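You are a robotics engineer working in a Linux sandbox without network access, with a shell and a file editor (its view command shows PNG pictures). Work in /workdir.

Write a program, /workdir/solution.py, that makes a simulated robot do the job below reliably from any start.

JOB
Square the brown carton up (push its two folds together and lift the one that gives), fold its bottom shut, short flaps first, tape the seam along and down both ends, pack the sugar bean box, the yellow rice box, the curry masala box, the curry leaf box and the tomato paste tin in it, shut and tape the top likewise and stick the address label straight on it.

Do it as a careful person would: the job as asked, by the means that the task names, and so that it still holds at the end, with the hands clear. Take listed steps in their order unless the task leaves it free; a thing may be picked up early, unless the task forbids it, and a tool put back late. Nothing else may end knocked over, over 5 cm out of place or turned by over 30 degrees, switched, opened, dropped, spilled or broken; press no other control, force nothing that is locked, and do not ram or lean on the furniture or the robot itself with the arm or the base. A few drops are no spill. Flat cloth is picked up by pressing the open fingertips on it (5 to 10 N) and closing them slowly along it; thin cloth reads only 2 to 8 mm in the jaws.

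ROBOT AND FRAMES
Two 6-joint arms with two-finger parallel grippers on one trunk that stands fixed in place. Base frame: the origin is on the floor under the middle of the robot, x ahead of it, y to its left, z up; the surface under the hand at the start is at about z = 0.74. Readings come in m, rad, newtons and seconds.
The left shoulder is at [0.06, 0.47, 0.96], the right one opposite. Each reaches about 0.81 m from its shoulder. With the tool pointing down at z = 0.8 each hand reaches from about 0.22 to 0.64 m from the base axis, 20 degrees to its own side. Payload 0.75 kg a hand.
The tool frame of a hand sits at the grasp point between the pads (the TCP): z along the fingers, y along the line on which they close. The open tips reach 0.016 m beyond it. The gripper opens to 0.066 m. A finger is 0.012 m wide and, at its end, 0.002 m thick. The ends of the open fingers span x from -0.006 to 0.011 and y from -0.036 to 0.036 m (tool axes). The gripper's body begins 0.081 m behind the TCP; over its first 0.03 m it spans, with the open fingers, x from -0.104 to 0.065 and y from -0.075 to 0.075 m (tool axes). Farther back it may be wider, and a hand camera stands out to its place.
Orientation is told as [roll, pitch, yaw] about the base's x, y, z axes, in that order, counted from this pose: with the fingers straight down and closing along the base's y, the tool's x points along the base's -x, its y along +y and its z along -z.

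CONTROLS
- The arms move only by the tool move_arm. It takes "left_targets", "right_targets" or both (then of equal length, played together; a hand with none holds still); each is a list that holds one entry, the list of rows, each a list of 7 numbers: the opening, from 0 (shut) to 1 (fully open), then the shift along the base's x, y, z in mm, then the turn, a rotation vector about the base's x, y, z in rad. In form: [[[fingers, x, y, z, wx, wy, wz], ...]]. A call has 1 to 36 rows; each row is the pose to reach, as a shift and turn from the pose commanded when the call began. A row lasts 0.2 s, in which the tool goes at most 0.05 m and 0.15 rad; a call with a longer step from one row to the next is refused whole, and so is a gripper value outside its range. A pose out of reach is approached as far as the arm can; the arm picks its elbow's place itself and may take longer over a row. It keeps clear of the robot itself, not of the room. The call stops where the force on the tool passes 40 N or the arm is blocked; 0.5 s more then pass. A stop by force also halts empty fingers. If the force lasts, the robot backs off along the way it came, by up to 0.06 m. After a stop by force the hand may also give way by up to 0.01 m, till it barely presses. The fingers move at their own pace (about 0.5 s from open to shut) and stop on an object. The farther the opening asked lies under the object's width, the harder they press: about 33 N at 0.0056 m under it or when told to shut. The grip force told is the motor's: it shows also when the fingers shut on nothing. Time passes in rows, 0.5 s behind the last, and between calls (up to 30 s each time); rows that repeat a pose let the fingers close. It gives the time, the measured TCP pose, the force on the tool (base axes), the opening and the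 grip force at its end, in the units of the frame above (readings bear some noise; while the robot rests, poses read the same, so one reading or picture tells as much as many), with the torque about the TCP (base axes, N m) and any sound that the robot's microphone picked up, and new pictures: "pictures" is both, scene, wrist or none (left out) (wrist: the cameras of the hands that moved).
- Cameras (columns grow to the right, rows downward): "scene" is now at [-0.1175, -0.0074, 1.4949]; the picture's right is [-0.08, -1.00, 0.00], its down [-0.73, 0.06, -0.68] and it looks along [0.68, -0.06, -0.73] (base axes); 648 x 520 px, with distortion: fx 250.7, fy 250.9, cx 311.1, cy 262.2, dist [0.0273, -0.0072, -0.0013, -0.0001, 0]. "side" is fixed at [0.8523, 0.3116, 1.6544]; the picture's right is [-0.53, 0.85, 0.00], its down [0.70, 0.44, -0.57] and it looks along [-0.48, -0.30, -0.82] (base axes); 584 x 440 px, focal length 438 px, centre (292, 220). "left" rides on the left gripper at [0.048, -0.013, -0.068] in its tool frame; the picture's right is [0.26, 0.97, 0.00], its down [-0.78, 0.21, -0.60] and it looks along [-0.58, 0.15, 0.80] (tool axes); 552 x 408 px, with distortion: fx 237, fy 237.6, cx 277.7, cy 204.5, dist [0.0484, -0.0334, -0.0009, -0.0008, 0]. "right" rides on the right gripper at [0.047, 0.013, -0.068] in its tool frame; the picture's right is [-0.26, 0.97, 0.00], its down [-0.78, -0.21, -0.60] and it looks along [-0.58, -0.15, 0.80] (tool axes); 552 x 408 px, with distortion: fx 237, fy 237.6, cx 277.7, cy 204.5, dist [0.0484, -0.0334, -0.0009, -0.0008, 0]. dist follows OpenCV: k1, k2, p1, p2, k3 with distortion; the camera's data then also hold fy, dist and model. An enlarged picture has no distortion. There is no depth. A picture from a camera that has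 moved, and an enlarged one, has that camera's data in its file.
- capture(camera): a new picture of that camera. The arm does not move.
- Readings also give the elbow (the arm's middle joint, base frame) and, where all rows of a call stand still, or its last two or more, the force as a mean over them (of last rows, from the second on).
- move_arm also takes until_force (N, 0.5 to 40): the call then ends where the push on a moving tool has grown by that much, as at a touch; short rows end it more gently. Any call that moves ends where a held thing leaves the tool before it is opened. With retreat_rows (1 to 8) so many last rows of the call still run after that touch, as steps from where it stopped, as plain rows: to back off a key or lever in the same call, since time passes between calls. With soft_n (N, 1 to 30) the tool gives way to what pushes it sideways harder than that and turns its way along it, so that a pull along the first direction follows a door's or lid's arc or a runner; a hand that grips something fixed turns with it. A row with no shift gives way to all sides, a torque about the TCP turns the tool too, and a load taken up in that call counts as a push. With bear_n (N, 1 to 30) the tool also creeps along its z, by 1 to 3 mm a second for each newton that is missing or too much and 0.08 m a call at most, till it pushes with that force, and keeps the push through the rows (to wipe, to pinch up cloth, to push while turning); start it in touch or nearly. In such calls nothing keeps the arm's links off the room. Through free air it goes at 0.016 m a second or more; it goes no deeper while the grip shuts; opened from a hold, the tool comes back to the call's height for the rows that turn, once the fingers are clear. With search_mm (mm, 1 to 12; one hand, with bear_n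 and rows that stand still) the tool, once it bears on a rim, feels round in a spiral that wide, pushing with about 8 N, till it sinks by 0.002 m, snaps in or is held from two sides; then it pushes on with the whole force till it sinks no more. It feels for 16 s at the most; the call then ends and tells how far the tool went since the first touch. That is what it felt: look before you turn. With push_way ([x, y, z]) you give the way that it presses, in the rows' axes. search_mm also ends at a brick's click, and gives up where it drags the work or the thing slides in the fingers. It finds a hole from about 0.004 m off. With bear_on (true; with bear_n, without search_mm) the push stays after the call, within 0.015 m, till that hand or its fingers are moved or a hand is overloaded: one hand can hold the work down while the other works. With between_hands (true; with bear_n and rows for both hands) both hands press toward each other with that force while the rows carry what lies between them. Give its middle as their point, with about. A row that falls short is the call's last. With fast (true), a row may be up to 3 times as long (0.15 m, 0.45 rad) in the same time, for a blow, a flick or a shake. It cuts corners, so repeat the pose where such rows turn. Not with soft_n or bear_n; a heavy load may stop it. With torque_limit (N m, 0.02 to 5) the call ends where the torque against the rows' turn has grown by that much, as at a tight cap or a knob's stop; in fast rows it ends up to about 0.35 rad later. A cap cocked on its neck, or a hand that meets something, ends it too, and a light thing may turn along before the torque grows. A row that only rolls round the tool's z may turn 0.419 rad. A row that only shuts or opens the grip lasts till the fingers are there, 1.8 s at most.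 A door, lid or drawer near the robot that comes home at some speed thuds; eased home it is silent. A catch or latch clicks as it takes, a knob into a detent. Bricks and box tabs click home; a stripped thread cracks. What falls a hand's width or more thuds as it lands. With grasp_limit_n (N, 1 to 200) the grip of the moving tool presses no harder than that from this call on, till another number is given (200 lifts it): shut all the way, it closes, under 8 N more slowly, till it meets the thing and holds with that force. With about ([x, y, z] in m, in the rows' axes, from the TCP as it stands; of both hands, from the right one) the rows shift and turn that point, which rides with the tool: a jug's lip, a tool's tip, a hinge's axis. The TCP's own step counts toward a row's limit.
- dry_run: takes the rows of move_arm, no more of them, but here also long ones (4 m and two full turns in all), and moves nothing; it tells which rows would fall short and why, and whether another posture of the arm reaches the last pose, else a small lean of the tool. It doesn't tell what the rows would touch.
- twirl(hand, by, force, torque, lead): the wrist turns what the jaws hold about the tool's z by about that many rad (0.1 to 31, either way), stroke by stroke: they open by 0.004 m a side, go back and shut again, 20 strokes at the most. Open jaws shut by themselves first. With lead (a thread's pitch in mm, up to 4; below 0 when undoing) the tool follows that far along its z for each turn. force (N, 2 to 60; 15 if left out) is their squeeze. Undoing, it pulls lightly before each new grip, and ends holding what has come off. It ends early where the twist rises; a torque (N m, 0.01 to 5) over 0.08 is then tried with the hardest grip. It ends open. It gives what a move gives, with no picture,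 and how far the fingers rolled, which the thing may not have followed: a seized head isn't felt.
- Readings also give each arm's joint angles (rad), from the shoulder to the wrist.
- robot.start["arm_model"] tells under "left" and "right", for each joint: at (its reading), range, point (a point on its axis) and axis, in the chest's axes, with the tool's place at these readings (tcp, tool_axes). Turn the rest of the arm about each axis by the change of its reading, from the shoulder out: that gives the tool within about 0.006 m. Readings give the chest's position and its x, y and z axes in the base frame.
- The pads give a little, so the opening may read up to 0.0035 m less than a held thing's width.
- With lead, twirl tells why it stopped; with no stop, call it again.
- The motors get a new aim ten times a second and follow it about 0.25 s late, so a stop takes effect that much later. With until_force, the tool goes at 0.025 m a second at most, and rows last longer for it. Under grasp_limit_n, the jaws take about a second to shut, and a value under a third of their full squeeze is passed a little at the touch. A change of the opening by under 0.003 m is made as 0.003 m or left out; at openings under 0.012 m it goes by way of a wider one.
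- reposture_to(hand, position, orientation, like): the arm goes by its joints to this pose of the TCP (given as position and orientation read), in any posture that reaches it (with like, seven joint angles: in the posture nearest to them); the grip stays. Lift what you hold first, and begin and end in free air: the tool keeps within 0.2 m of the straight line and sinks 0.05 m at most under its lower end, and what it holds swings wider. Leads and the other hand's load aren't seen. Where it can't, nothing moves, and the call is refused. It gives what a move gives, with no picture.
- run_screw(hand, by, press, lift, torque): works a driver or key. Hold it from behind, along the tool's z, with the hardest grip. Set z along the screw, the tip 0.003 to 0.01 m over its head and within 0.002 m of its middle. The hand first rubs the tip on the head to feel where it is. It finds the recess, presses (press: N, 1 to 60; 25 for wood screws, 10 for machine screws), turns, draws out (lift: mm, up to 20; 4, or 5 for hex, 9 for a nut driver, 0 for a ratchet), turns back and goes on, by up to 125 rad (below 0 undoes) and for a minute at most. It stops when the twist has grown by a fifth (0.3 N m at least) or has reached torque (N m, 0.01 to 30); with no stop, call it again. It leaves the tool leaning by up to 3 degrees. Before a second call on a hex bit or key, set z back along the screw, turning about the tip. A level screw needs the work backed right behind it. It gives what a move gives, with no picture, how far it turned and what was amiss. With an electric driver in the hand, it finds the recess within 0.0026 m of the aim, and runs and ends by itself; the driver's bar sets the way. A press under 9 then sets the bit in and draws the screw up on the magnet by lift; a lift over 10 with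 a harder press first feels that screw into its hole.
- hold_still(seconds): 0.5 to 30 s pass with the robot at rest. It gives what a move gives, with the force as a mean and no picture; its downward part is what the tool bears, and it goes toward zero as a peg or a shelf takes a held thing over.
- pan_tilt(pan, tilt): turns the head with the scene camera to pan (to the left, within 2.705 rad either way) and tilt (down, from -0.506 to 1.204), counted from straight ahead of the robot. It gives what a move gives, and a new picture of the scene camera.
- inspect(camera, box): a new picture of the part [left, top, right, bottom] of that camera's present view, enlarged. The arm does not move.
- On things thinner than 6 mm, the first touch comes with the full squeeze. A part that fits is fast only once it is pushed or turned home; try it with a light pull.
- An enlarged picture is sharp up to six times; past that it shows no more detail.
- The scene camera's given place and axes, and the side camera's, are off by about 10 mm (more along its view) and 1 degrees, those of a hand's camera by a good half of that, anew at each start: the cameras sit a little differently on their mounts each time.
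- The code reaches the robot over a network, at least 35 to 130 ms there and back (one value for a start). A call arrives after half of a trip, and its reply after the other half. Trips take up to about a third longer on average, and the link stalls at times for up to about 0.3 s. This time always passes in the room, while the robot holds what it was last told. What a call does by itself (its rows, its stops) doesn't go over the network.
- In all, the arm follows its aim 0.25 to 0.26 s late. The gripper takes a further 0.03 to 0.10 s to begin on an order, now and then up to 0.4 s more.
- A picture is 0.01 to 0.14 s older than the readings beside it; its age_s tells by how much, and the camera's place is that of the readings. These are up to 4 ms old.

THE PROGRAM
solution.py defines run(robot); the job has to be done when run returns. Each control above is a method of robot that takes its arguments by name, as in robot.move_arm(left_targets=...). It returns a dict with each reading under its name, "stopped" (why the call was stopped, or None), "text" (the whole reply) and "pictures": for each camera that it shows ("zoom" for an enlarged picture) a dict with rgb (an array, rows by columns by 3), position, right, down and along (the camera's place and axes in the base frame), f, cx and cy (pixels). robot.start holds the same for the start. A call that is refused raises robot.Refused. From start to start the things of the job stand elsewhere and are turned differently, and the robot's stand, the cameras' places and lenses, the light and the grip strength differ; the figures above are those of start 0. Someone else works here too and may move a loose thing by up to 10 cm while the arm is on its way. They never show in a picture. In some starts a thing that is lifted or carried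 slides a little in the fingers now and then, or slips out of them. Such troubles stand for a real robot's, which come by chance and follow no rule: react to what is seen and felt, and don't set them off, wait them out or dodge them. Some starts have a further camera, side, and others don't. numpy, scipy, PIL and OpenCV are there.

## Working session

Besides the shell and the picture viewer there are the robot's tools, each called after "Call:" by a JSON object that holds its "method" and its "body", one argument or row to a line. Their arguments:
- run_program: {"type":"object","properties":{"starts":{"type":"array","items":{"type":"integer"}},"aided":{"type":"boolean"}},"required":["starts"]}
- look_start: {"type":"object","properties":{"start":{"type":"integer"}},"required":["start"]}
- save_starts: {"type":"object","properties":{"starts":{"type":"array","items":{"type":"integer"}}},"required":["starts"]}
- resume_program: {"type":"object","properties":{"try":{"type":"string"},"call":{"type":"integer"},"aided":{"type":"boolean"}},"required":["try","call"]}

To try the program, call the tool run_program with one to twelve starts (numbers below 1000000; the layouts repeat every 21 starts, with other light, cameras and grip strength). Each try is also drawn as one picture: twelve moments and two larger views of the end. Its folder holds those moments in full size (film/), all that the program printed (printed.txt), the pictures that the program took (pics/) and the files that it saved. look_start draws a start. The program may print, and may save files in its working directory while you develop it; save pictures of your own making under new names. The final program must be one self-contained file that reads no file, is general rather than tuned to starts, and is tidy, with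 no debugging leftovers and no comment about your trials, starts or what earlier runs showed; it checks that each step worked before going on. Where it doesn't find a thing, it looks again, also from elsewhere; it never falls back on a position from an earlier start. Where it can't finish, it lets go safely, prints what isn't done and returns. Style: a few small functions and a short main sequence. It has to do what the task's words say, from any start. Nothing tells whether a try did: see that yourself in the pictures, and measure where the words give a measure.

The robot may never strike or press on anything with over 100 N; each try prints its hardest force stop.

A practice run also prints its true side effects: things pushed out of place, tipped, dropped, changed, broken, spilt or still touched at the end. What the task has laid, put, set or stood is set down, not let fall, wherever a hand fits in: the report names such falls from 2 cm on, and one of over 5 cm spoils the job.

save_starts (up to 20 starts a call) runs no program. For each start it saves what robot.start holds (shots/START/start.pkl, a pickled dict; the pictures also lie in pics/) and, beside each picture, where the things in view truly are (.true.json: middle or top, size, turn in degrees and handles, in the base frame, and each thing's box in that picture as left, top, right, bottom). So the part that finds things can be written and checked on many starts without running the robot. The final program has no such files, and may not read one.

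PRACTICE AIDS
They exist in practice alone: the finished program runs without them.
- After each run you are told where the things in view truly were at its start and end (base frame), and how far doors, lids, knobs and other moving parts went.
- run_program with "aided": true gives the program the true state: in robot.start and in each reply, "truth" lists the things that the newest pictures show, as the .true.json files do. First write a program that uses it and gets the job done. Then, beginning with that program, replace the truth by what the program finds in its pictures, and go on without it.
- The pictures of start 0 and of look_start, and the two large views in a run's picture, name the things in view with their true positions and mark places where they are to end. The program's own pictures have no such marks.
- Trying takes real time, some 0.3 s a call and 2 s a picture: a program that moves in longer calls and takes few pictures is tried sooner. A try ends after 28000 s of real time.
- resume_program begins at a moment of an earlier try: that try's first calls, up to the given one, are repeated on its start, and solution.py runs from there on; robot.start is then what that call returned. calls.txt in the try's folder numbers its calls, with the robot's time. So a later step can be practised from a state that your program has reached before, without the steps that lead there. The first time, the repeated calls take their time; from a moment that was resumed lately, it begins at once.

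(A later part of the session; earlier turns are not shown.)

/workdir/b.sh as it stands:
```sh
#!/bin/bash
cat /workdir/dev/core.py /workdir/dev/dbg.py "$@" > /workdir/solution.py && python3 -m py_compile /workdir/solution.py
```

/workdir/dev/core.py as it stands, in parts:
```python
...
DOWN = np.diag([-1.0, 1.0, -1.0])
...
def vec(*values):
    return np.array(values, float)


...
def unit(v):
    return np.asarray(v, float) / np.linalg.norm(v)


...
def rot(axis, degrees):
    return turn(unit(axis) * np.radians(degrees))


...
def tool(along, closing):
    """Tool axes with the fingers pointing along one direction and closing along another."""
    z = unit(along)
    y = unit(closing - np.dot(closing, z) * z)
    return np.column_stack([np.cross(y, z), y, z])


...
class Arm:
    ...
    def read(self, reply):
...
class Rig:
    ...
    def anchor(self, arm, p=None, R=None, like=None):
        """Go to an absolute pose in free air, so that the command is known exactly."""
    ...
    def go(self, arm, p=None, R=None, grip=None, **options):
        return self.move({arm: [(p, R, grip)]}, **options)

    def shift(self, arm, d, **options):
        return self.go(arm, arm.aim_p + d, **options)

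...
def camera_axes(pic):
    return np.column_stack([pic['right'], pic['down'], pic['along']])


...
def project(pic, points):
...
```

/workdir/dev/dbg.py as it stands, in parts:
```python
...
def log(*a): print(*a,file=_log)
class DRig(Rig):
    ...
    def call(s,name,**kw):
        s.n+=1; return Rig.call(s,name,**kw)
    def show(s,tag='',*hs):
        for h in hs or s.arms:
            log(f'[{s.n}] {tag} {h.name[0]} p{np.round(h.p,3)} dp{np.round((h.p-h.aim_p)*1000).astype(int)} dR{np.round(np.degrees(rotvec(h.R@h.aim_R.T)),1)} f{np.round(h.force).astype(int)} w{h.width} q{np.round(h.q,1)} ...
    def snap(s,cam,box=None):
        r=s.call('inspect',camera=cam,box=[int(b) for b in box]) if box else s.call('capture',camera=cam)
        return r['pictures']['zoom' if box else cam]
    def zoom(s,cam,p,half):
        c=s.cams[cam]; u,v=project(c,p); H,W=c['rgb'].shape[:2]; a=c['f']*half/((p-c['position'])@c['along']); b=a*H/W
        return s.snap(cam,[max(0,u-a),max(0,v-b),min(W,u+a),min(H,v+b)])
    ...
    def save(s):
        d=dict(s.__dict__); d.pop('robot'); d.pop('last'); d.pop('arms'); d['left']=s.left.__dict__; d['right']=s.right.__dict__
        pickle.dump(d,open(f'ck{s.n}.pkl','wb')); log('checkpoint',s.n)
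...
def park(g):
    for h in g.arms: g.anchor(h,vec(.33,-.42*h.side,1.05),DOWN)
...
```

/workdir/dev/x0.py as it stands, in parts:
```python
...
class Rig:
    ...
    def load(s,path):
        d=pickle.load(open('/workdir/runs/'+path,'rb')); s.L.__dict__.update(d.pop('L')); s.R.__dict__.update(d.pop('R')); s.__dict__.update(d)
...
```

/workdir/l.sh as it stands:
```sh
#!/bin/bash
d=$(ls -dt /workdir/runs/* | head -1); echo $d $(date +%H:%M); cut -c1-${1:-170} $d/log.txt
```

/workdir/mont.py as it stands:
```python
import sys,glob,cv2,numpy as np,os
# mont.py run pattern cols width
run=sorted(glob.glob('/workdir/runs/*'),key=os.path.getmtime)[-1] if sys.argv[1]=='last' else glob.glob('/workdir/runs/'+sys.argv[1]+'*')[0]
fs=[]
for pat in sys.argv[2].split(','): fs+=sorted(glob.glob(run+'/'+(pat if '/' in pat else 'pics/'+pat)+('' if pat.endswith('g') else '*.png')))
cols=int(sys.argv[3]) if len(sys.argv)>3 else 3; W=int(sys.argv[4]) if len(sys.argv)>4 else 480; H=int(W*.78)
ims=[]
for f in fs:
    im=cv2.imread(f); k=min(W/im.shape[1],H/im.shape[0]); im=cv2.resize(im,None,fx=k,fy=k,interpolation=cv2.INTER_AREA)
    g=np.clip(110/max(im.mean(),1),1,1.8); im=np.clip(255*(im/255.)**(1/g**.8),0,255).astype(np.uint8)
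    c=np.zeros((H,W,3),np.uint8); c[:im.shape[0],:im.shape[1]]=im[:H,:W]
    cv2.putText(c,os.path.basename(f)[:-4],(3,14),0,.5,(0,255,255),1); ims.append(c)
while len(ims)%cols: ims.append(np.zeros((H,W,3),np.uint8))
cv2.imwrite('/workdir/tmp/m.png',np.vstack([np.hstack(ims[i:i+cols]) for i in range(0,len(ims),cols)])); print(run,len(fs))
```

View /workdir/tmp/m.png

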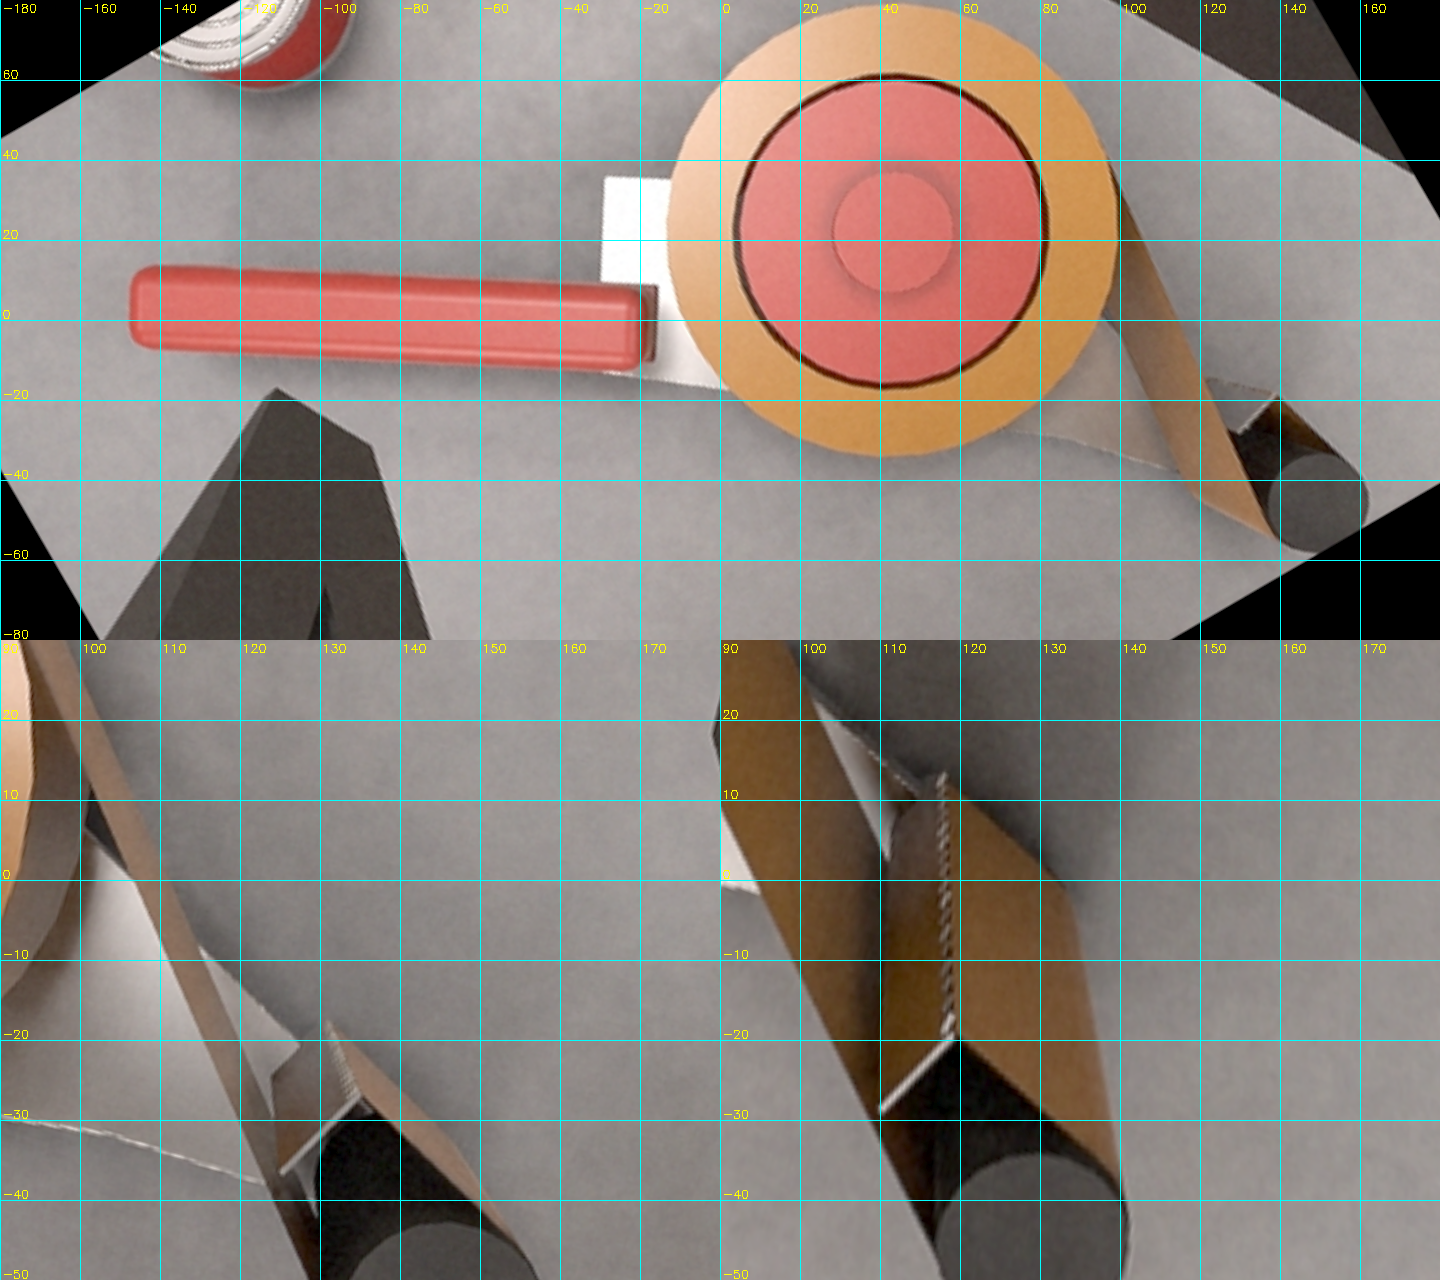

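```bash
cd /workdir
cat > dev/gun.py <<'EOF'
ROLLER=vec(.232,-.036,0)
def gun_truth(g):
    t=g.T['red tape gun']; a=np.radians(t['yaw']); d=vec(np.cos(a),np.sin(a),0)
    return vec(*t['handles'][0])+d*.005,np.column_stack([d,np.cross(Z,d),Z])
def take_gun(g,beta,at,flip=1,deep=.006):
    R=g.right; H,G=gun_truth(g); d,e,s=G.T; b=np.radians(beta)
    Rt=tool(-Z*np.cos(b)+d*np.sin(b),flip*e); p=H+d*at-Z*deep
    g.anchor(R,p+Z*.12,Rt); g.go(R,p+Z*.05,free=True); g.go(R,p,speed=.08,free=True); g.show('at',R)
    g.go(R,grip=0,hold=4); g.show('shut',R); g.k['home']=(p,Rt)
    g.k['A']=R.R.T@G; g.k['t']=R.R.T@(H+G@ROLLER-R.p)
def gun_pose(g,roller,m,alpha):
    a=np.radians(alpha); d=-Z*np.cos(a)-m*np.sin(a); e=-m*np.cos(a)+Z*np.sin(a)
    Rt=np.column_stack([d,e,np.cross(d,e)])@g.k['A'].T
    return roller-Rt@g.k['t'],Rt
def gun_state(g,tag=''):
    t=g.T['red tape gun']; R=g.right; G=R.R@g.k['A']; H=R.p+R.R@g.k['t']-G@ROLLER
    log(tag,'handle',(G.T@(vec(*t['handles'][0])-H)*1000).round(),'centre',(G.T@(vec(*t['centre'])-H)*1000).round(),'tilt',t['tilt'],'f',R.force.round(),'w',R.width)
EOF
cat > dev/e12.py <<'EOF'
def run(robot):
    g=DRig(robot); L,R=g.arms; park(g); g.snap('scene')
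    look=lambda tag:(g.zoom('scene',R.p+R.R@g.k['t']*.4,.22),gun_state(g,tag))
    for beta,at,flip in ((0,.035,1),(28,.045,1),(42,.0,1),(42,.04,-1)):
        g.snap('scene'); take_gun(g,beta,at,flip); look(f'{beta} {flip} shut')
        g.call('hold_still',seconds=1); log(R.force)
        g.shift(R,Z*.05,speed=.05,hold=3); look('lift'); g.show('',R)
        g.call('hold_still',seconds=3); look('wait')
        g.shift(R,-Z*.05,speed=.05); g.go(R,grip=1,hold=3); g.shift(R,Z*.12); g.anchor(R,vec(.33,-.42,1.05),DOWN)
EOF
./b.sh dev/gun.py dev/e12.py
```

```text
(no output)
```

Call:
{"method": "run_program", "body": {
  "starts": [11],
  "aided": true
}}

```text
start 11: the program ran to its end; ended at 88 s after 63 calls; force stops 0; side effects: none; picture: runs/017_start11/film.png
truly, at the start (base frame, m): brown carton middle [0.376, 0.075, 0.742], turned -90.0 degrees; sugar bean box middle [0.261, 0.299, 0.761], turned -174.0 degrees; brown carton inside top [0.331, 0.075, 0.828], turned -90.0 degrees; yellow rice box middle [0.339, 0.416, 0.761], turned -121.0 degrees; curry masala box middle [0.463, 0.358, 0.755], turned 91.0 degrees; curry leaf box middle [0.564, 0.127, 0.754], turned -107.0 degrees; tomato paste tin middle [0.271, -0.285, 0.759], turned -90.0 degrees; address label middle [0.591, 0.3, 0.815], turned -90.0 degrees; brown carton back wall middle [0.376, -0.095, 0.752], turned to 178.0 degrees (shut 90.0, open 0.0); brown carton back bottom flap middle [0.282, -0.095, 0.752], turned to 0.0 degrees (shut 90.0, open 0.0); brown carton right bottom flap middle [0.286, -0.13, 0.745], turned to -0.0 degrees (shut 90.0, open 0.0); brown carton back top flap middle [0.47, -0.095, 0.752], turned to 0.0 degrees (shut 90.0, open 0.0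); brown carton right top flap middle [0.466, -0.13, 0.745], turned to -0.0 degrees (shut 90.0, open 0.0); brown carton front bottom flap middle [0.282, 0.075, 0.742], turned to 0.0 degrees (shut 90.0, open 0.0); brown carton left wall middle [0.376, 0.11, 0.749], turned to 2.0 degrees (shut 90.0, open 0.0); brown carton left bottom flap middle [0.286, 0.11, 0.749], turned to 0.0 degrees (shut 90.0, open 0.0)
truly, at the end (base frame, m): brown carton middle [0.376, 0.081, 0.742], turned -91.0 degrees; sugar bean box middle [0.261, 0.299, 0.761], turned -174.0 degrees; brown carton inside top [0.331, 0.082, 0.828], turned -91.0 degrees; yellow rice box middle [0.339, 0.416, 0.761], turned -121.0 degrees; curry masala box middle [0.463, 0.358, 0.755], turned 91.0 degrees; curry leaf box middle [0.564, 0.127, 0.754], turned -107.0 degrees; tomato paste tin middle [0.267, -0.271, 0.759], turned -89.0 degrees; address label middle [0.591, 0.3, 0.815], turned -90.0 degrees; red tape gun middle [0.4, -0.285, 0.769], turned 21.0 degrees; label feeder middle [0.617, 0.3, 0.777], turned -90.0 degrees; brown carton left bottom flap middle [0.287, 0.118, 0.749], turned to 0.0 degrees (shut 90.0, open 0.0); brown carton right wall middle [0.371, -0.125, 0.745], turned to 2.0 degrees (shut 90.0, open 0.0); brown carton left wall middle [0.377, 0.116, 0.749], turned to 2.0 degrees (shut 90.0, open 0.0); brown carton right bottom flap middle [0.281, -0.122, 0.745], turned to -0.0 degrees (shut 90.0, open 0.0); brown carton right top flap middle [0.461, -0.127, 0.745], turned to -0.0 degrees (shut 90.0, open 0.0); brown carton back wall middle [0.372, -0.089, 0.752], turned to 178.0 degrees (shut 90.0, open 0.0)
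truly, parts that move: brown carton back wall turns from 90 (shut) to 0 (open) degrees: 178 at the start, 178 to 178 on the way, 178 at the end; brown carton back bottom flap turns from 90 (shut) to 0 (open) degrees: 0 at the start, 0 to 0 on the way, 0 at the end; brown carton right bottom flap turns from 90 (shut) to 0 (open) degrees: -0 at the start, -0 to -0 on the way, -0 at the end; brown carton back top flap turns from 90 (shut) to 0 (open) degrees: 0 at the start, 0 to 0 on the way, 0 at the end; brown carton right top flap turns from 90 (shut) to 0 (open) degrees: -0 at the start, -0 to -0 on the way, -0 at the end; brown carton front bottom flap turns from 90 (shut) to 0 (open) degrees: 0 at the start, 0 to 0 on the way, 0 at the end; brown carton left wall turns from 90 (shut) to 0 (open) degrees: 2 at the start, 2 to 2 on the way, 2 at the end; brown carton left bottom flap turns from 90 (shut) to 0 (open) degrees: 0 at the start, 0 to 0 on the way, 0 at the end
```

```bash
cd /workdir && ./l.sh 200; python3 mont.py last '*zoom' 6 320
```

```text
/workdir/runs/017_start11 23:34
[7] at r p[ 0.369 -0.358  0.762] dp[-2 -1 -1] dR[ 0.1  0.3 -0. ] f[2 1 2] w0.0661 q[0.3 0.4 2.2 0.  0.6 0.2]
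[8] shut r p[ 0.368 -0.358  0.76 ] dp[-2 -1 -3] dR[-0.1  0.4 -0.3] f[0 0 9] w0.022 q[0.3 0.4 2.2 0.  0.6 0.2]
0 1 shut handle [-5. -0. -0.] centre [88. 17.  0.] tilt 0 f [0. 0. 9.] w 0.022
[1.1 1.3 8.2]
lift handle [1. 0. 9.] centre [ 89.  20. -18.] tilt 17 f [-1. -0. -7.] w 0.0217
[12]  r p[ 0.367 -0.358  0.81 ] dp[-3 -1 -3] dR[-0.1  0.5  0.3] f[-1  0 -7] w0.0217 q[0.3 0.2 2.2 0.  0.7 0.2]
wait handle [ 1. -0. 10.] centre [ 90.  20. -19.] tilt 18 f [ 0.  1. -9.] w 0.0217
[22] at r p[ 0.382 -0.357  0.762] dp[ 1 -1 -1] dR[-0.2  0.3 -0.2] f[-3  0  2] w0.0661 q[ 0.4  0.3  2.5 -2.7  0.2  2.8]
[23] shut r p[ 0.384 -0.356  0.762] dp[ 2  0 -1] dR[ 0.2 -0.1 -0.6] f[ 0 -2  3] w0.0224 q[ 0.4  0.3  2.5 -2.7  0.2  2.9]
28 1 shut handle [-3.  8.  0.] centre [90. 25.  0.] tilt 0 f [ 0. -2.  3.] w 0.0224
[ 0.3 -1.5  5.5]
lift handle [-4.  1.  3.] centre [88. 23. -5.] tilt 6 f [ 2. -0. -5.] w 0.0217
[27]  r p[ 0.378 -0.358  0.809] dp[-3 -2 -4] dR[-0.5  0.5  0.3] f[ 2  0 -5] w0.0217 q[ 0.4  0.1  2.5 -1.1  0.1  1.3]
wait handle [-5.  1.  3.] centre [88. 23. -5.] tilt 6 f [ 2. -1. -5.] w 0.0217
[37] at r p[ 0.341 -0.354  0.771] dp[7 0 8] dR[ 1.9 -1.5 -2.1] f[-3 -7 24] w0.0651 q[ 0.5  0.4  2.8  0.3 -0.8  0. ]
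[38] shut r p[ 0.336 -0.354  0.763] dp[3 0 0] dR[ 0.4 -0.1 -0.6] f[-2 -4  8] w0.022 q[ 0.5  0.4  2.7  0.3 -0.8  0. ]
42 1 shut handle [-6. 14.  0.] centre [88. 29. -0.] tilt 0 f [-2. -4.  8.] w 0.022
[-4.6 -3.6  9.2]
lift handle [-2. 12.  4.] centre [ 89.  34. -18.] tilt 15 f [ 4.  2. -9.] w 0.0217
[42]  r p[ 0.333 -0.355  0.812] dp[-1 -1 -1] dR[-0.5  0.4 -0.1] f[ 4  2 -9] w0.0217 q[ 0.5  0.1  2.8  0.4 -0.5 -0.2]
wait handle [-1. 12.  5.] centre [ 88.  34. -18.] tilt 15 f [ 2.  1. -8.] w 0.0217
[52] at r p[ 0.362 -0.332  0.761] dp[-2 -1 -2] dR[-0.2  0.4  0.1] f[-2 -2  4] w0.0661 q[ 0.5  0.4  2.6 -2.9  0.6 -0. ]
[53] shut r p[ 0.363 -0.332  0.76 ] dp[-1 -1 -3] dR[ 0.1  0.3 -0.7] f[-3 -3  3] w0.022 q[ 0.5  0.4  2.6 -2.9  0.7 -0. ]
42 -1 shut handle [-4. 11.  0.] centre [88. 32. -0.] tilt 0 f [-3. -3.  3.] w 0.022
[-2.5 -1.5  3.1]
lift handle [-1.  8.  8.] centre [91. 30. -5.] tilt 8 f [  3.   1. -10.] w 0.0217
[57]  r p[ 0.361 -0.333  0.81 ] dp[-3 -2 -3] dR[-0.5  0.7  0. ] f[  3   1 -10] w0.0217 q[ 0.5  0.2  2.7 -2.8  0.4 -0.2]
wait handle [-1.  8.  8.] centre [91. 30. -5.] tilt 8 f [ 3.  1. -9.] w 0.0217
/workdir/runs/017_start11 12
```

View /workdir/tmp/m.png

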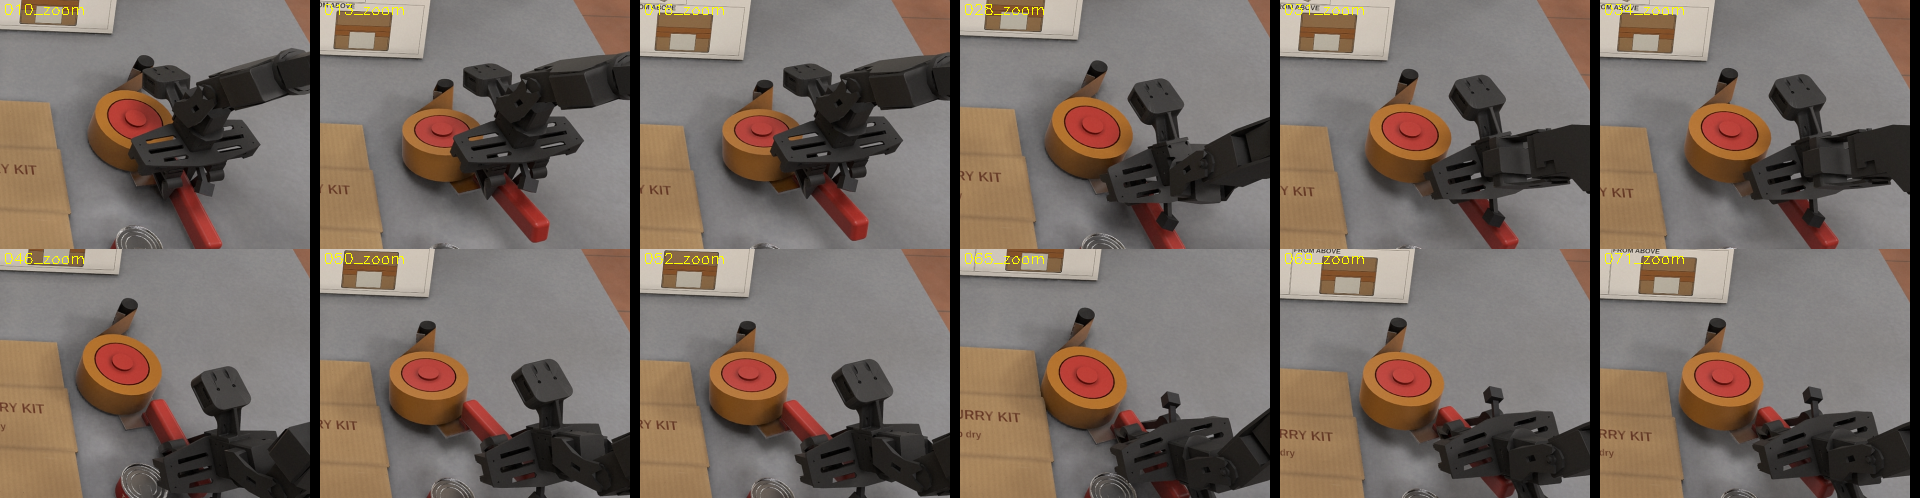

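```bash
cd /workdir && cat > dev/e13.py <<'EOF'
def run(robot):
    g=DRig(robot); L,R=g.arms; park(g); g.snap('scene')
    take_gun(g,28,.045,1)
    R.load=(3.5,R.R.T@(g.k['A'][:,0]*0)+g.k['A']@vec(.07,.015,0))
    g.shift(R,Z*.15,speed=.08,hold=2); g.snap('scene'); gun_state(g,'lift')
    g.call('hold_still',seconds=1); log(R.force,g.last['right_torque'])
    D=rot(g.k['A'][:,1],6); g.k['A']=D@g.k['A']; g.k['t']=D@g.k['t']; gun_state(g,'corr')
    m=-X; top=.7535; y=-.12
    p,Rt=gun_pose(g,vec(.46,y,top+.0125+.06),m,20)
    g.go(R,p,Rt,by_joints=True,spin=.5,free=True); g.show('up',R)
    g.anchor(L,vec(.40,.16,.86),tool(-Y-.45*Z,X)); 
    def look(tag):
        c=R.p+R.R@g.k['t']; g.zoom('scene',c+Z*.03,.13); g.snap('left',[176,40,376,188]) ; gun_state(g,f'[{g.n}] {tag} roller {c.round(3)} dp{((R.p-R.aim_p)*1000).round()}')
    look('air'); g.snap('left'); g.save()
EOF
./b.sh dev/gun.py dev/e13.py
```

```text
(no output)
```

Call:
{"method": "run_program", "body": {
  "starts": [11],
  "aided": true
}}

```text
start 11: the program ran to its end; ended at 22 s after 15 calls; force stops 0; side effects: pk gun is still touched; picture: runs/018_start11/film.png
truly, at the start (base frame, m): brown carton middle [0.376, 0.075, 0.742], turned -90.0 degrees; sugar bean box middle [0.261, 0.299, 0.761], turned -174.0 degrees; brown carton inside top [0.331, 0.075, 0.828], turned -90.0 degrees; yellow rice box middle [0.339, 0.416, 0.761], turned -121.0 degrees; curry masala box middle [0.463, 0.358, 0.755], turned 91.0 degrees; curry leaf box middle [0.564, 0.127, 0.754], turned -107.0 degrees; tomato paste tin middle [0.271, -0.285, 0.759], turned -90.0 degrees; address label middle [0.591, 0.3, 0.815], turned -90.0 degrees; brown carton back wall middle [0.376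, -0.095, 0.752], turned to 178.0 degrees (shut 90.0, open 0.0); brown carton back bottom flap middle [0.282, -0.095, 0.752], turned to 0.0 degrees (shut 90.0, open 0.0); brown carton right bottom flap middle [0.286, -0.13, 0.745], turned to -0.0 degrees (shut 90.0, open 0.0); brown carton back top flap middle [0.47, -0.095, 0.752], turned to 0.0 degrees (shut 90.0, open 0.0); brown carton right top flap middle [0.466, -0.13, 0.745], turned to -0.0 degrees (shut 90.0, open 0.0); brown carton front bottom flap middle [0.282, 0.075, 0.742], turned to 0.0 degrees (shut 90.0, open 0.0); brown carton left wall middle [0.376, 0.11, 0.749], turned to 2.0 degrees (shut 90.0, open 0.0); brown carton left bottom flap middle [0.286, 0.11, 0.749], turned to 0.0 degrees (shut 90.0, open 0.0)
truly, at the end (base frame, m): sugar bean box middle [0.261, 0.299, 0.761], turned -174.0 degrees; brown carton inside top [0.331, 0.075, 0.828], turned -90.0 degrees; yellow rice box middle [0.339, 0.416, 0.761], turned -121.0 degrees; curry masala box middle [0.463, 0.358, 0.755], turned 91.0 degrees; curry leaf box middle [0.564, 0.127, 0.754], turned -107.0 degrees; tomato paste tin middle [0.271, -0.285, 0.759], turned -90.0 degrees; address label middle [0.591, 0.3, 0.815], turned -90.0 degrees; red tape gun middle [0.451, -0.111, 0.971], turned 2.0 degrees; brown carton left wall middle [0.376, 0.11, 0.749], turned to 2.0 degrees (shut 90.0, open 0.0); brown carton left top flap middle [0.466, 0.11, 0.749], turned to 0.0 degrees (shut 90.0, open 0.0); brown carton front top flap middle [0.47, 0.075, 0.742], turned to 0.0 degrees (shut 90.0, open 0.0); brown carton left bottom flap middle [0.286, 0.11, 0.749], turned to 0.0 degrees (shut 90.0, open 0.0); brown carton front bottom flap middle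 [0.282, 0.075, 0.742], turned to 0.0 degrees (shut 90.0, open 0.0); brown carton back wall middle [0.376, -0.095, 0.752], turned to 178.0 degrees (shut 90.0, open 0.0); brown carton back top flap middle [0.47, -0.095, 0.752], turned to 0.0 degrees (shut 90.0, open 0.0); label feeder middle [0.617, 0.3, 0.777], turned -90.0 degrees
truly, parts that move: brown carton back wall turns from 90 (shut) to 0 (open) degrees: 178 at the start, 178 to 178 on the way, 178 at the end; brown carton back bottom flap turns from 90 (shut) to 0 (open) degrees: 0 at the start, 0 to 0 on the way, 0 at the end; brown carton right bottom flap turns from 90 (shut) to 0 (open) degrees: -0 at the start, -0 to -0 on the way, -0 at the end; brown carton back top flap turns from 90 (shut) to 0 (open) degrees: 0 at the start, 0 to 0 on the way, 0 at the end; brown carton right top flap turns from 90 (shut) to 0 (open) degrees: -0 at the start, -0 to -0 on the way, -0 at the end; brown carton front bottom flap turns from 90 (shut) to 0 (open) degrees: 0 at the start, 0 to 0 on the way, 0 at the end; brown carton left wall turns from 90 (shut) to 0 (open) degrees: 2 at the start, 2 to 2 on the way, 2 at the end; brown carton left bottom flap turns from 90 (shut) to 0 (open) degrees: 0 at the start, 0 to 0 on the way, 0 at the end
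```

```bash
cd /workdir && ./l.sh 200; python3 mont.py last '*zoom,0[1-9]*left,0[1-9]*scene,film/*11*' 3 500; ls runs/018*/film
```

```text
/workdir/runs/018_start11 23:36
[6] at r p[ 0.379 -0.356  0.763] dp[-1 -1  0] dR[-0.1  0.2 -0.4] f[-3 -1  2] w0.0661 q[ 0.4  0.3  2.5 -2.5  0.2  2.7]
[7] shut r p[ 0.38  -0.356  0.762] dp[ 0 -1 -1] dR[ 0.1  0.2 -0.9] f[-2 -1  2] w0.022 q[ 0.4  0.3  2.5 -2.5  0.2  2.7]
lift handle [-5.  1.  7.] centre [87. 20. -7.] tilt 9 f [ 1.  0. -9.] w 0.0217
[ 1.8  0.7 -8. ] [-0.09, 0.12, 0.05]
corr handle [-6.  0.  1.] centre [87. 20. -3.] tilt 9 f [ 2.  1. -8.] w 0.0217
[11] up r p[ 0.428 -0.113  1.01 ] dp[-1 -1 -4] dR[-0.3  0.5  0. ] f[-5 -4 -4] w0.0217 q[0.5 0.2 1.8 1.2 0.7 1.1]
[14] air roller [ 0.458 -0.12   0.822] dp[-1.  0. -3.] handle [ -4. -11.  -7.] centre [90.  7. -9.] tilt 89 f [-4. -3. -4.] w 0.0217
checkpoint 15
/workdir/runs/018_start11 5
00_0s.png
01_0s.png
02_3s.png
03_3s.png
04_9s.png
05_9s.png
06_12s.png
07_12s.png
08_18s.png
09_18s.png
10_22s.png
11_22s.png
```

View /workdir/tmp/m.png

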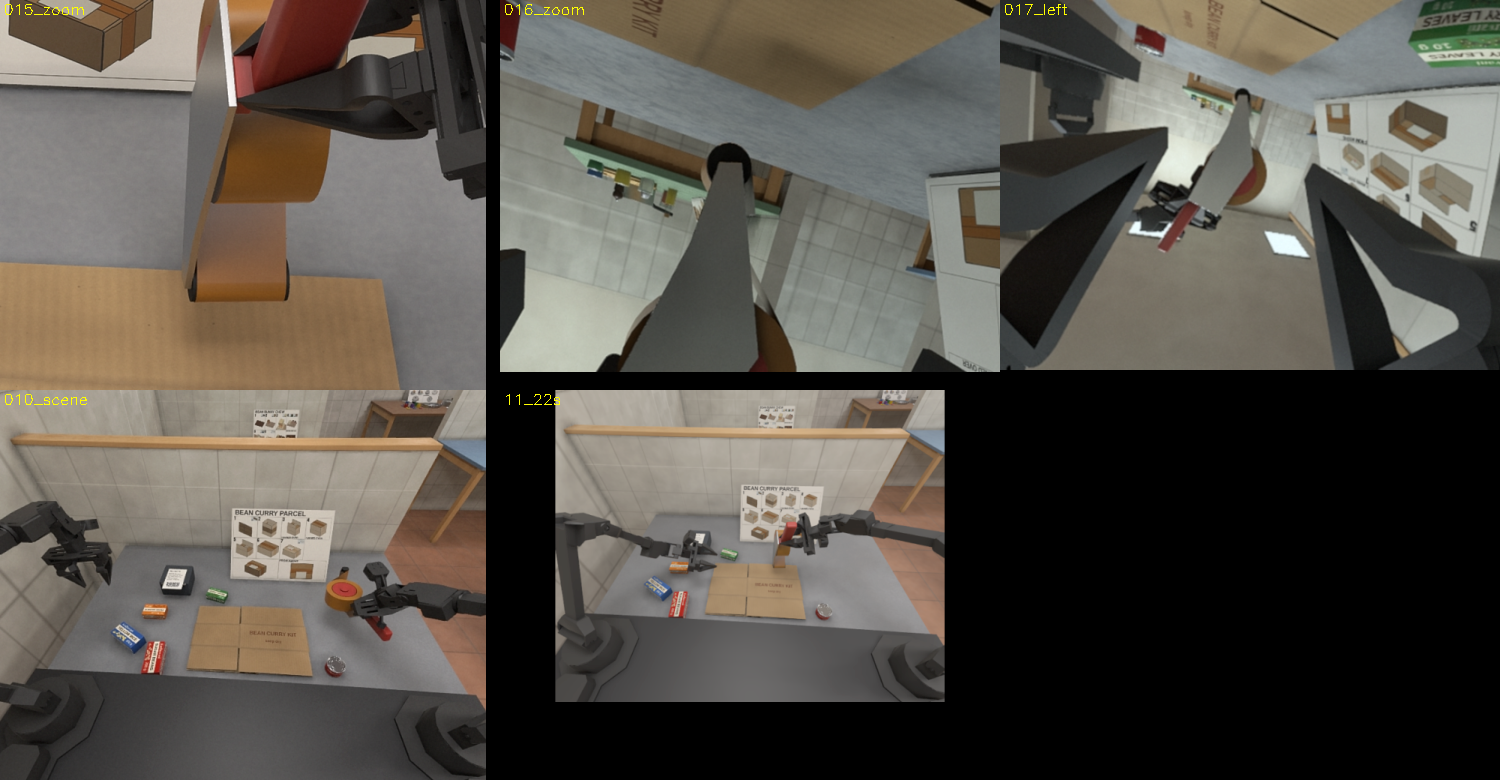

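```bash
cd /workdir && cat >> dev/dbg.py <<'EOF'
def hand_zoom(g,arm,p,half):
    c=g.k.get('cam'+arm.name)
    if c is None:
        pic=g.snap(arm.name); c=g.k['cam'+arm.name]=(pic,arm.p.copy(),arm.R.copy())
    pic,p0,R0=c; q=p0+R0@arm.R.T@(p-arm.p); u,v=project(pic,q); a=pic['f']*half/((q-pic['position'])@pic['along']); b=a*.74
    return g.snap(arm.name,[max(0,u-a),max(0,v-b),min(552,u+a),min(408,v+b)])
def cam_pose(g,arm,target,direction,dist,up=Z):
    if 'cam'+arm.name not in g.k: g.k['cam'+arm.name]=(g.snap(arm.name),arm.p.copy(),arm.R.copy())
    c,p0,R0=g.k['cam'+arm.name]
    A=R0.T@camera_axes(c); t=R0.T@(c['position']-p0)
    z=unit(direction); y=unit(-up+np.dot(up,z)*z); Rc=np.column_stack([np.cross(y,z),y,z])
    R=Rc@A.T; return target-dist*z-R@t,R
EOF
cat > dev/e14.py <<'EOF'
def run(robot):
    g=DRig(robot,'018_start11/ck15'); L,R=g.arms
    m=-X; top=.7535; y=-.12
    g.shift(L,Z*.1); g.anchor(L,*cam_pose(g,L,vec(.39,y,.79),-Y-.35*Z,.3))
    def look(tag,sc=True):
        c=R.p+R.R@g.k['t']
        if sc: g.zoom('scene',c+Z*.01+X*.03,.13)
        hand_zoom(g,L,c+Z*.02+X*.03,.09) ; gun_state(g,f'[{g.n}] {tag} roller {c.round(3)} dp{((R.p-R.aim_p)*1000).round()}')
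    to=lambda x,h,a,**k: g.go(R,*gun_pose(g,vec(x,y,top+.0125+h),m,a),**{'speed':.04,'spin':.3,**k})
    to(.46,.01,20,free=True); look('near',0)
    to(.46,0,20); look('0',0)
    to(.46,-.008,20); look('-8'); g.save()
    to(.42,-.008,20); look('42')
    to(.34,-.008,20); look('34'); g.save()
    to(.34,-.008,0); look('a0',0)
    to(.34,-.008,-20); look('a-20',0)
    to(.34,-.008,-35); look('a-35')
    to(.34,.03,-35); look('up'); g.save()
EOF
./b.sh dev/gun.py dev/e14.py
```

```text
(no output)
```

Call:
{"method": "resume_program", "body": {
  "try": "018_start11",
  "call": 15,
  "aided": true
}}

```text
start 11: the program crashed; ended at 24 s after 3 calls; force stops 0; side effects: pk gun is still touched; picture: runs/019_start11/film.png
truly, at the start (base frame, m): brown carton middle [0.376, 0.075, 0.742], turned -90.0 degrees; sugar bean box middle [0.261, 0.299, 0.761], turned -174.0 degrees; brown carton inside top [0.331, 0.075, 0.828], turned -90.0 degrees; yellow rice box middle [0.339, 0.416, 0.761], turned -121.0 degrees; curry masala box middle [0.463, 0.358, 0.755], turned 91.0 degrees; curry leaf box middle [0.564, 0.127, 0.754], turned -107.0 degrees; tomato paste tin middle [0.271, -0.285, 0.759], turned -90.0 degrees; address label middle [0.591, 0.3, 0.815], turned -90.0 degrees; brown carton back wall middle [0.376, -0.095, 0.752], turned to 178.0 degrees (shut 90.0, open 0.0); brown carton back bottom flap middle [0.282, -0.095, 0.752], turned to 0.0 degrees (shut 90.0, open 0.0); brown carton right bottom flap middle [0.286, -0.13, 0.745], turned to -0.0 degrees (shut 90.0, open 0.0); brown carton back top flap middle [0.47, -0.095, 0.752], turned to 0.0 degrees (shut 90.0, open 0.0); brown carton right top flap middle [0.466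, -0.13, 0.745], turned to -0.0 degrees (shut 90.0, open 0.0); brown carton front bottom flap middle [0.282, 0.075, 0.742], turned to 0.0 degrees (shut 90.0, open 0.0); brown carton left wall middle [0.376, 0.11, 0.749], turned to 2.0 degrees (shut 90.0, open 0.0); brown carton left bottom flap middle [0.286, 0.11, 0.749], turned to 0.0 degrees (shut 90.0, open 0.0)
truly, at the end (base frame, m): sugar bean box middle [0.261, 0.299, 0.761], turned -174.0 degrees; brown carton inside top [0.331, 0.075, 0.828], turned -90.0 degrees; yellow rice box middle [0.339, 0.416, 0.761], turned -121.0 degrees; curry masala box middle [0.463, 0.358, 0.755], turned 91.0 degrees; curry leaf box middle [0.564, 0.127, 0.754], turned -107.0 degrees; tomato paste tin middle [0.271, -0.285, 0.759], turned -90.0 degrees; address label middle [0.591, 0.3, 0.815], turned -90.0 degrees; red tape gun middle [0.451, -0.111, 0.971], turned 2.0 degrees; brown carton left wall middle [0.376, 0.11, 0.749], turned to 2.0 degrees (shut 90.0, open 0.0); brown carton left top flap middle [0.466, 0.11, 0.749], turned to 0.0 degrees (shut 90.0, open 0.0); brown carton back wall middle [0.376, -0.095, 0.752], turned to 178.0 degrees (shut 90.0, open 0.0); brown carton back top flap middle [0.47, -0.095, 0.752], turned to 0.0 degrees (shut 90.0, open 0.0); brown carton front top flap middle [0.47, 0.075, 0.742], turned to 0.0 degrees (shut 90.0, open 0.0); brown carton right top flap middle [0.466, -0.13, 0.745], turned to -0.0 degrees (shut 90.0, open 0.0); brown carton left bottom flap middle [0.286, 0.11, 0.749], turned to 0.0 degrees (shut 90.0, open 0.0); brown carton front bottom flap middle [0.282, 0.075, 0.742], turned to 0.0 degrees (shut 90.0, open 0.0)
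truly, parts that move: brown carton back wall turns from 90 (shut) to 0 (open) degrees: 178 at the start, 178 to 178 on the way, 178 at the end; brown carton back bottom flap turns from 90 (shut) to 0 (open) degrees: 0 at the start, 0 to 0 on the way, 0 at the end; brown carton right bottom flap turns from 90 (shut) to 0 (open) degrees: -0 at the start, -0 to -0 on the way, -0 at the end; brown carton back top flap turns from 90 (shut) to 0 (open) degrees: 0 at the start, 0 to 0 on the way, 0 at the end; brown carton right top flap turns from 90 (shut) to 0 (open) degrees: -0 at the start, -0 to -0 on the way, -0 at the end; brown carton front bottom flap turns from 90 (shut) to 0 (open) degrees: 0 at the start, 0 to 0 on the way, 0 at the end; brown carton left wall turns from 90 (shut) to 0 (open) degrees: 2 at the start, 2 to 2 on the way, 2 at the end; brown carton left bottom flap turns from 90 (shut) to 0 (open) degrees: 0 at the start, 0 to 0 on the way, 0 at the end
Traceback (most recent call last):
  File "solution.py", line 416, in run
    g.shift(L,Z*.1); g.anchor(L,*cam_pose(g,L,vec(.39,y,.79),-Y-.35*Z,.3))
                     ~~~~~~~~^^^^^^^^^^^^^^^^^^^^^^^^^^^^^^^^^^^^^^^^^^^^^
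  File "solution.py", line 221, in anchor
    self.call('reposture_to', hand=arm.name, position=p.tolist(), like=np.insert(q, 2, 0).tolist(),
    ~~~~~~~~~^^^^^^^^^^^^^^^^^^^^^^^^^^^^^^^^^^^^^^^^^^^^^^^^^^^^^^^^^^^^^^^^^^^^^^^^^^^^^^^^^^^^^^
  File "solution.py", line 357, in call
    s.n+=1; return Rig.call(s,name,**kw)
                   ~~~~~~~~^^^^^^^^^^^^^
  File "solution.py", line 213, in call
    return self.note(getattr(self.robot, name)(**arguments))
                     ~~~~~~~~~~~~~~~~~~~~~~~~~^^^^^^^^^^^^^
Refused: it found no way there; nothing moved
```

```bash
cd /workdir && ./l.sh 200; python3 mont.py last '*zoom' 5 380
```

```text
/workdir/runs/019_start11 23:38Traceback (most recent call last):
  File "/workdir/mont.py", line 14, in <module>
    cv2.imwrite('/workdir/tmp/m.png',np.vstack([np.hstack(ims[i:i+cols]) for i in range(0,len(ims),cols)])); print(run,len(fs))
                                     ~~~~~~~~~^^^^^^^^^^^^^^^^^^^^^^^^^^^^^^^^^^^^^^^^^^^^^^^^^^^^^^^^^^^^
    return _nx.concatenate(arrs, 0, dtype=dtype, casting=casting)
           ~~~~~~~~~~~~~~~^^^^^^^^^^^^^^^^^^^^^^^^^^^^^^^^^^^^^^^
ValueError: need at least one array to concatenate
```

View /workdir/tmp/m.png

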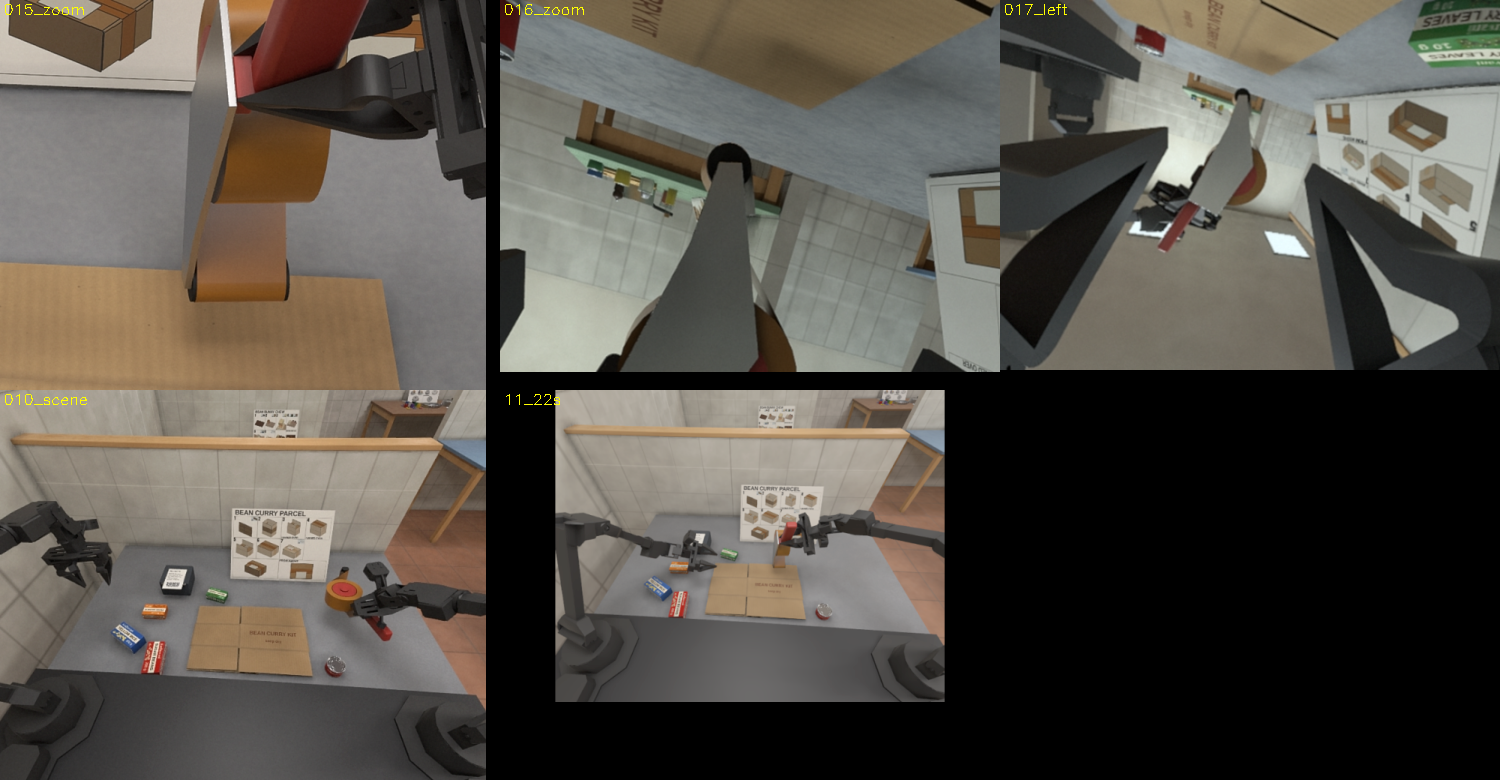

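```bash
cd /workdir && python3 - <<'EOF'
s=open('mont.py').read()
s=s.replace("    im=cv2.imread(f); k=","""    im=cv2.imread(f)
    if os.environ.get('UP') and os.path.exists(f[:-4]+'.json'):
        import json; c=json.load(open(f[:-4]+'.json')); c=c.get('camera',c) if isinstance(c.get('camera'),dict) else c
        a=np.degrees(np.arctan2(c['right'][2],-c['down'][2]))
        if abs(a)>8 and abs(c['along'][2])<.9: im=cv2.warpAffine(im,cv2.getRotationMatrix2D((im.shape[1]/2,im.shape[0]/2),a,1),im.shape[1::-1])
    k=""")
s=s.replace("ims=[]","ims=[]\nif os.path.exists('/workdir/tmp/m.png'): os.remove('/workdir/tmp/m.png')")
open('mont.py','w').write(s)
s=open('dev/e14.py').read()
s=s.replace("g.shift(L,Z*.1); g.anchor(L,*cam_pose(g,L,vec(.39,y,.79),-Y-.35*Z,.3))","g.go(L,vec(.39,.08,.83),tool(-Y-.75*Z,X))")
open('dev/e14.py','w').write(s)
EOF
cat runs/018_start11/pics/016_zoom.json | head -c 600; ./b.sh dev/gun.py dev/e14.py
```

```text
{"position": [0.3873, 0.241, 0.8513], "right": [0.9692, 0.1072, -0.2217], "down": [0.1931, 0.2282, 0.9543], "along": [0.153, -0.9677, 0.2006], "f": 659.3, "cx": 280.2, "cy": 452.3, "age_s": 0.024}
```

Call:
{"method": "resume_program", "body": {
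  "try": "018_start11",
  "call": 15,
  "aided": true
}}

```text
start 11: the program ran to its end; ended at 41 s after 25 calls; force stops 0; side effects: pk gun is still touched; picture: runs/020_start11/film.png
truly, at the start (base frame, m): brown carton middle [0.376, 0.075, 0.742], turned -90.0 degrees; sugar bean box middle [0.261, 0.299, 0.761], turned -174.0 degrees; brown carton inside top [0.331, 0.075, 0.828], turned -90.0 degrees; yellow rice box middle [0.339, 0.416, 0.761], turned -121.0 degrees; curry masala box middle [0.463, 0.358, 0.755], turned 91.0 degrees; curry leaf box middle [0.564, 0.127, 0.754], turned -107.0 degrees; tomato paste tin middle [0.271, -0.285, 0.759], turned -90.0 degrees; address label middle [0.591, 0.3, 0.815], turned -90.0 degrees; brown carton back wall middle [0.376, -0.095, 0.752], turned to 178.0 degrees (shut 90.0, open 0.0); brown carton back bottom flap middle [0.282, -0.095, 0.752], turned to 0.0 degrees (shut 90.0, open 0.0); brown carton right bottom flap middle [0.286, -0.13, 0.745], turned to -0.0 degrees (shut 90.0, open 0.0); brown carton back top flap middle [0.47, -0.095, 0.752], turned to 0.0 degrees (shut 90.0, open 0.0); brown carton right top flap middle [0.466, -0.13, 0.745], turned to -0.0 degrees (shut 90.0, open 0.0); brown carton front bottom flap middle [0.282, 0.075, 0.742], turned to 0.0 degrees (shut 90.0, open 0.0); brown carton left wall middle [0.376, 0.11, 0.749], turned to 2.0 degrees (shut 90.0, open 0.0); brown carton left bottom flap middle [0.286, 0.11, 0.749], turned to 0.0 degrees (shut 90.0, open 0.0)
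truly, at the end (base frame, m): sugar bean box middle [0.261, 0.299, 0.761], turned -174.0 degrees; brown carton inside top [0.331, 0.075, 0.828], turned -90.0 degrees; yellow rice box middle [0.339, 0.416, 0.761], turned -121.0 degrees; curry masala box middle [0.463, 0.358, 0.755], turned 91.0 degrees; curry leaf box middle [0.564, 0.127, 0.754], turned -107.0 degrees; tomato paste tin middle [0.271, -0.285, 0.759], turned -90.0 degrees; address label middle [0.591, 0.3, 0.815], turned -90.0 degrees; red tape gun middle [0.46, -0.117, 0.877], turned -177.0 degrees; brown carton left wall middle [0.376, 0.11, 0.749], turned to 2.0 degrees (shut 90.0, open 0.0); brown carton left top flap middle [0.466, 0.11, 0.749], turned to 0.0 degrees (shut 90.0, open 0.0); brown carton front top flap middle [0.47, 0.075, 0.742], turned to -0.0 degrees (shut 90.0, open 0.0); brown carton left bottom flap middle [0.286, 0.11, 0.749], turned to 0.0 degrees (shut 90.0, open 0.0); brown carton front bottom flap middle [0.282, 0.075, 0.742], turned to -0.0 degrees (shut 90.0, open 0.0); brown carton back top flap middle [0.47, -0.095, 0.751], turned to 0.4 degrees (shut 90.0, open 0.0); brown carton back wall middle [0.376, -0.095, 0.752], turned to 178.0 degrees (shut 90.0, open 0.0); brown carton back bottom flap middle [0.282, -0.095, 0.752], turned to 0.0 degrees (shut 90.0, open 0.0)
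truly, parts that move: brown carton back wall turns from 90 (shut) to 0 (open) degrees: 178 at the start, 178 to 178 on the way, 178 at the end; brown carton back bottom flap turns from 90 (shut) to 0 (open) degrees: 0 at the start, 0 to 0 on the way, 0 at the end; brown carton right bottom flap turns from 90 (shut) to 0 (open) degrees: -0 at the start, -0 to -0 on the way, 0 at the end; brown carton back top flap turns from 90 (shut) to 0 (open) degrees: 0 at the start, 0 to 0.4 on the way, 0.4 at the end; brown carton right top flap turns from 90 (shut) to 0 (open) degrees: -0 at the start, -0 to -0 on the way, -0 at the end; brown carton front bottom flap turns from 90 (shut) to 0 (open) degrees: 0 at the start, 0 to 0 on the way, -0 at the end; brown carton left wall turns from 90 (shut) to 0 (open) degrees: 2 at the start, 2 to 2 on the way, 2 at the end; brown carton left bottom flap turns from 90 (shut) to 0 (open) degrees: 0 at the start, 0 to 0 on the way, 0 at the end
```

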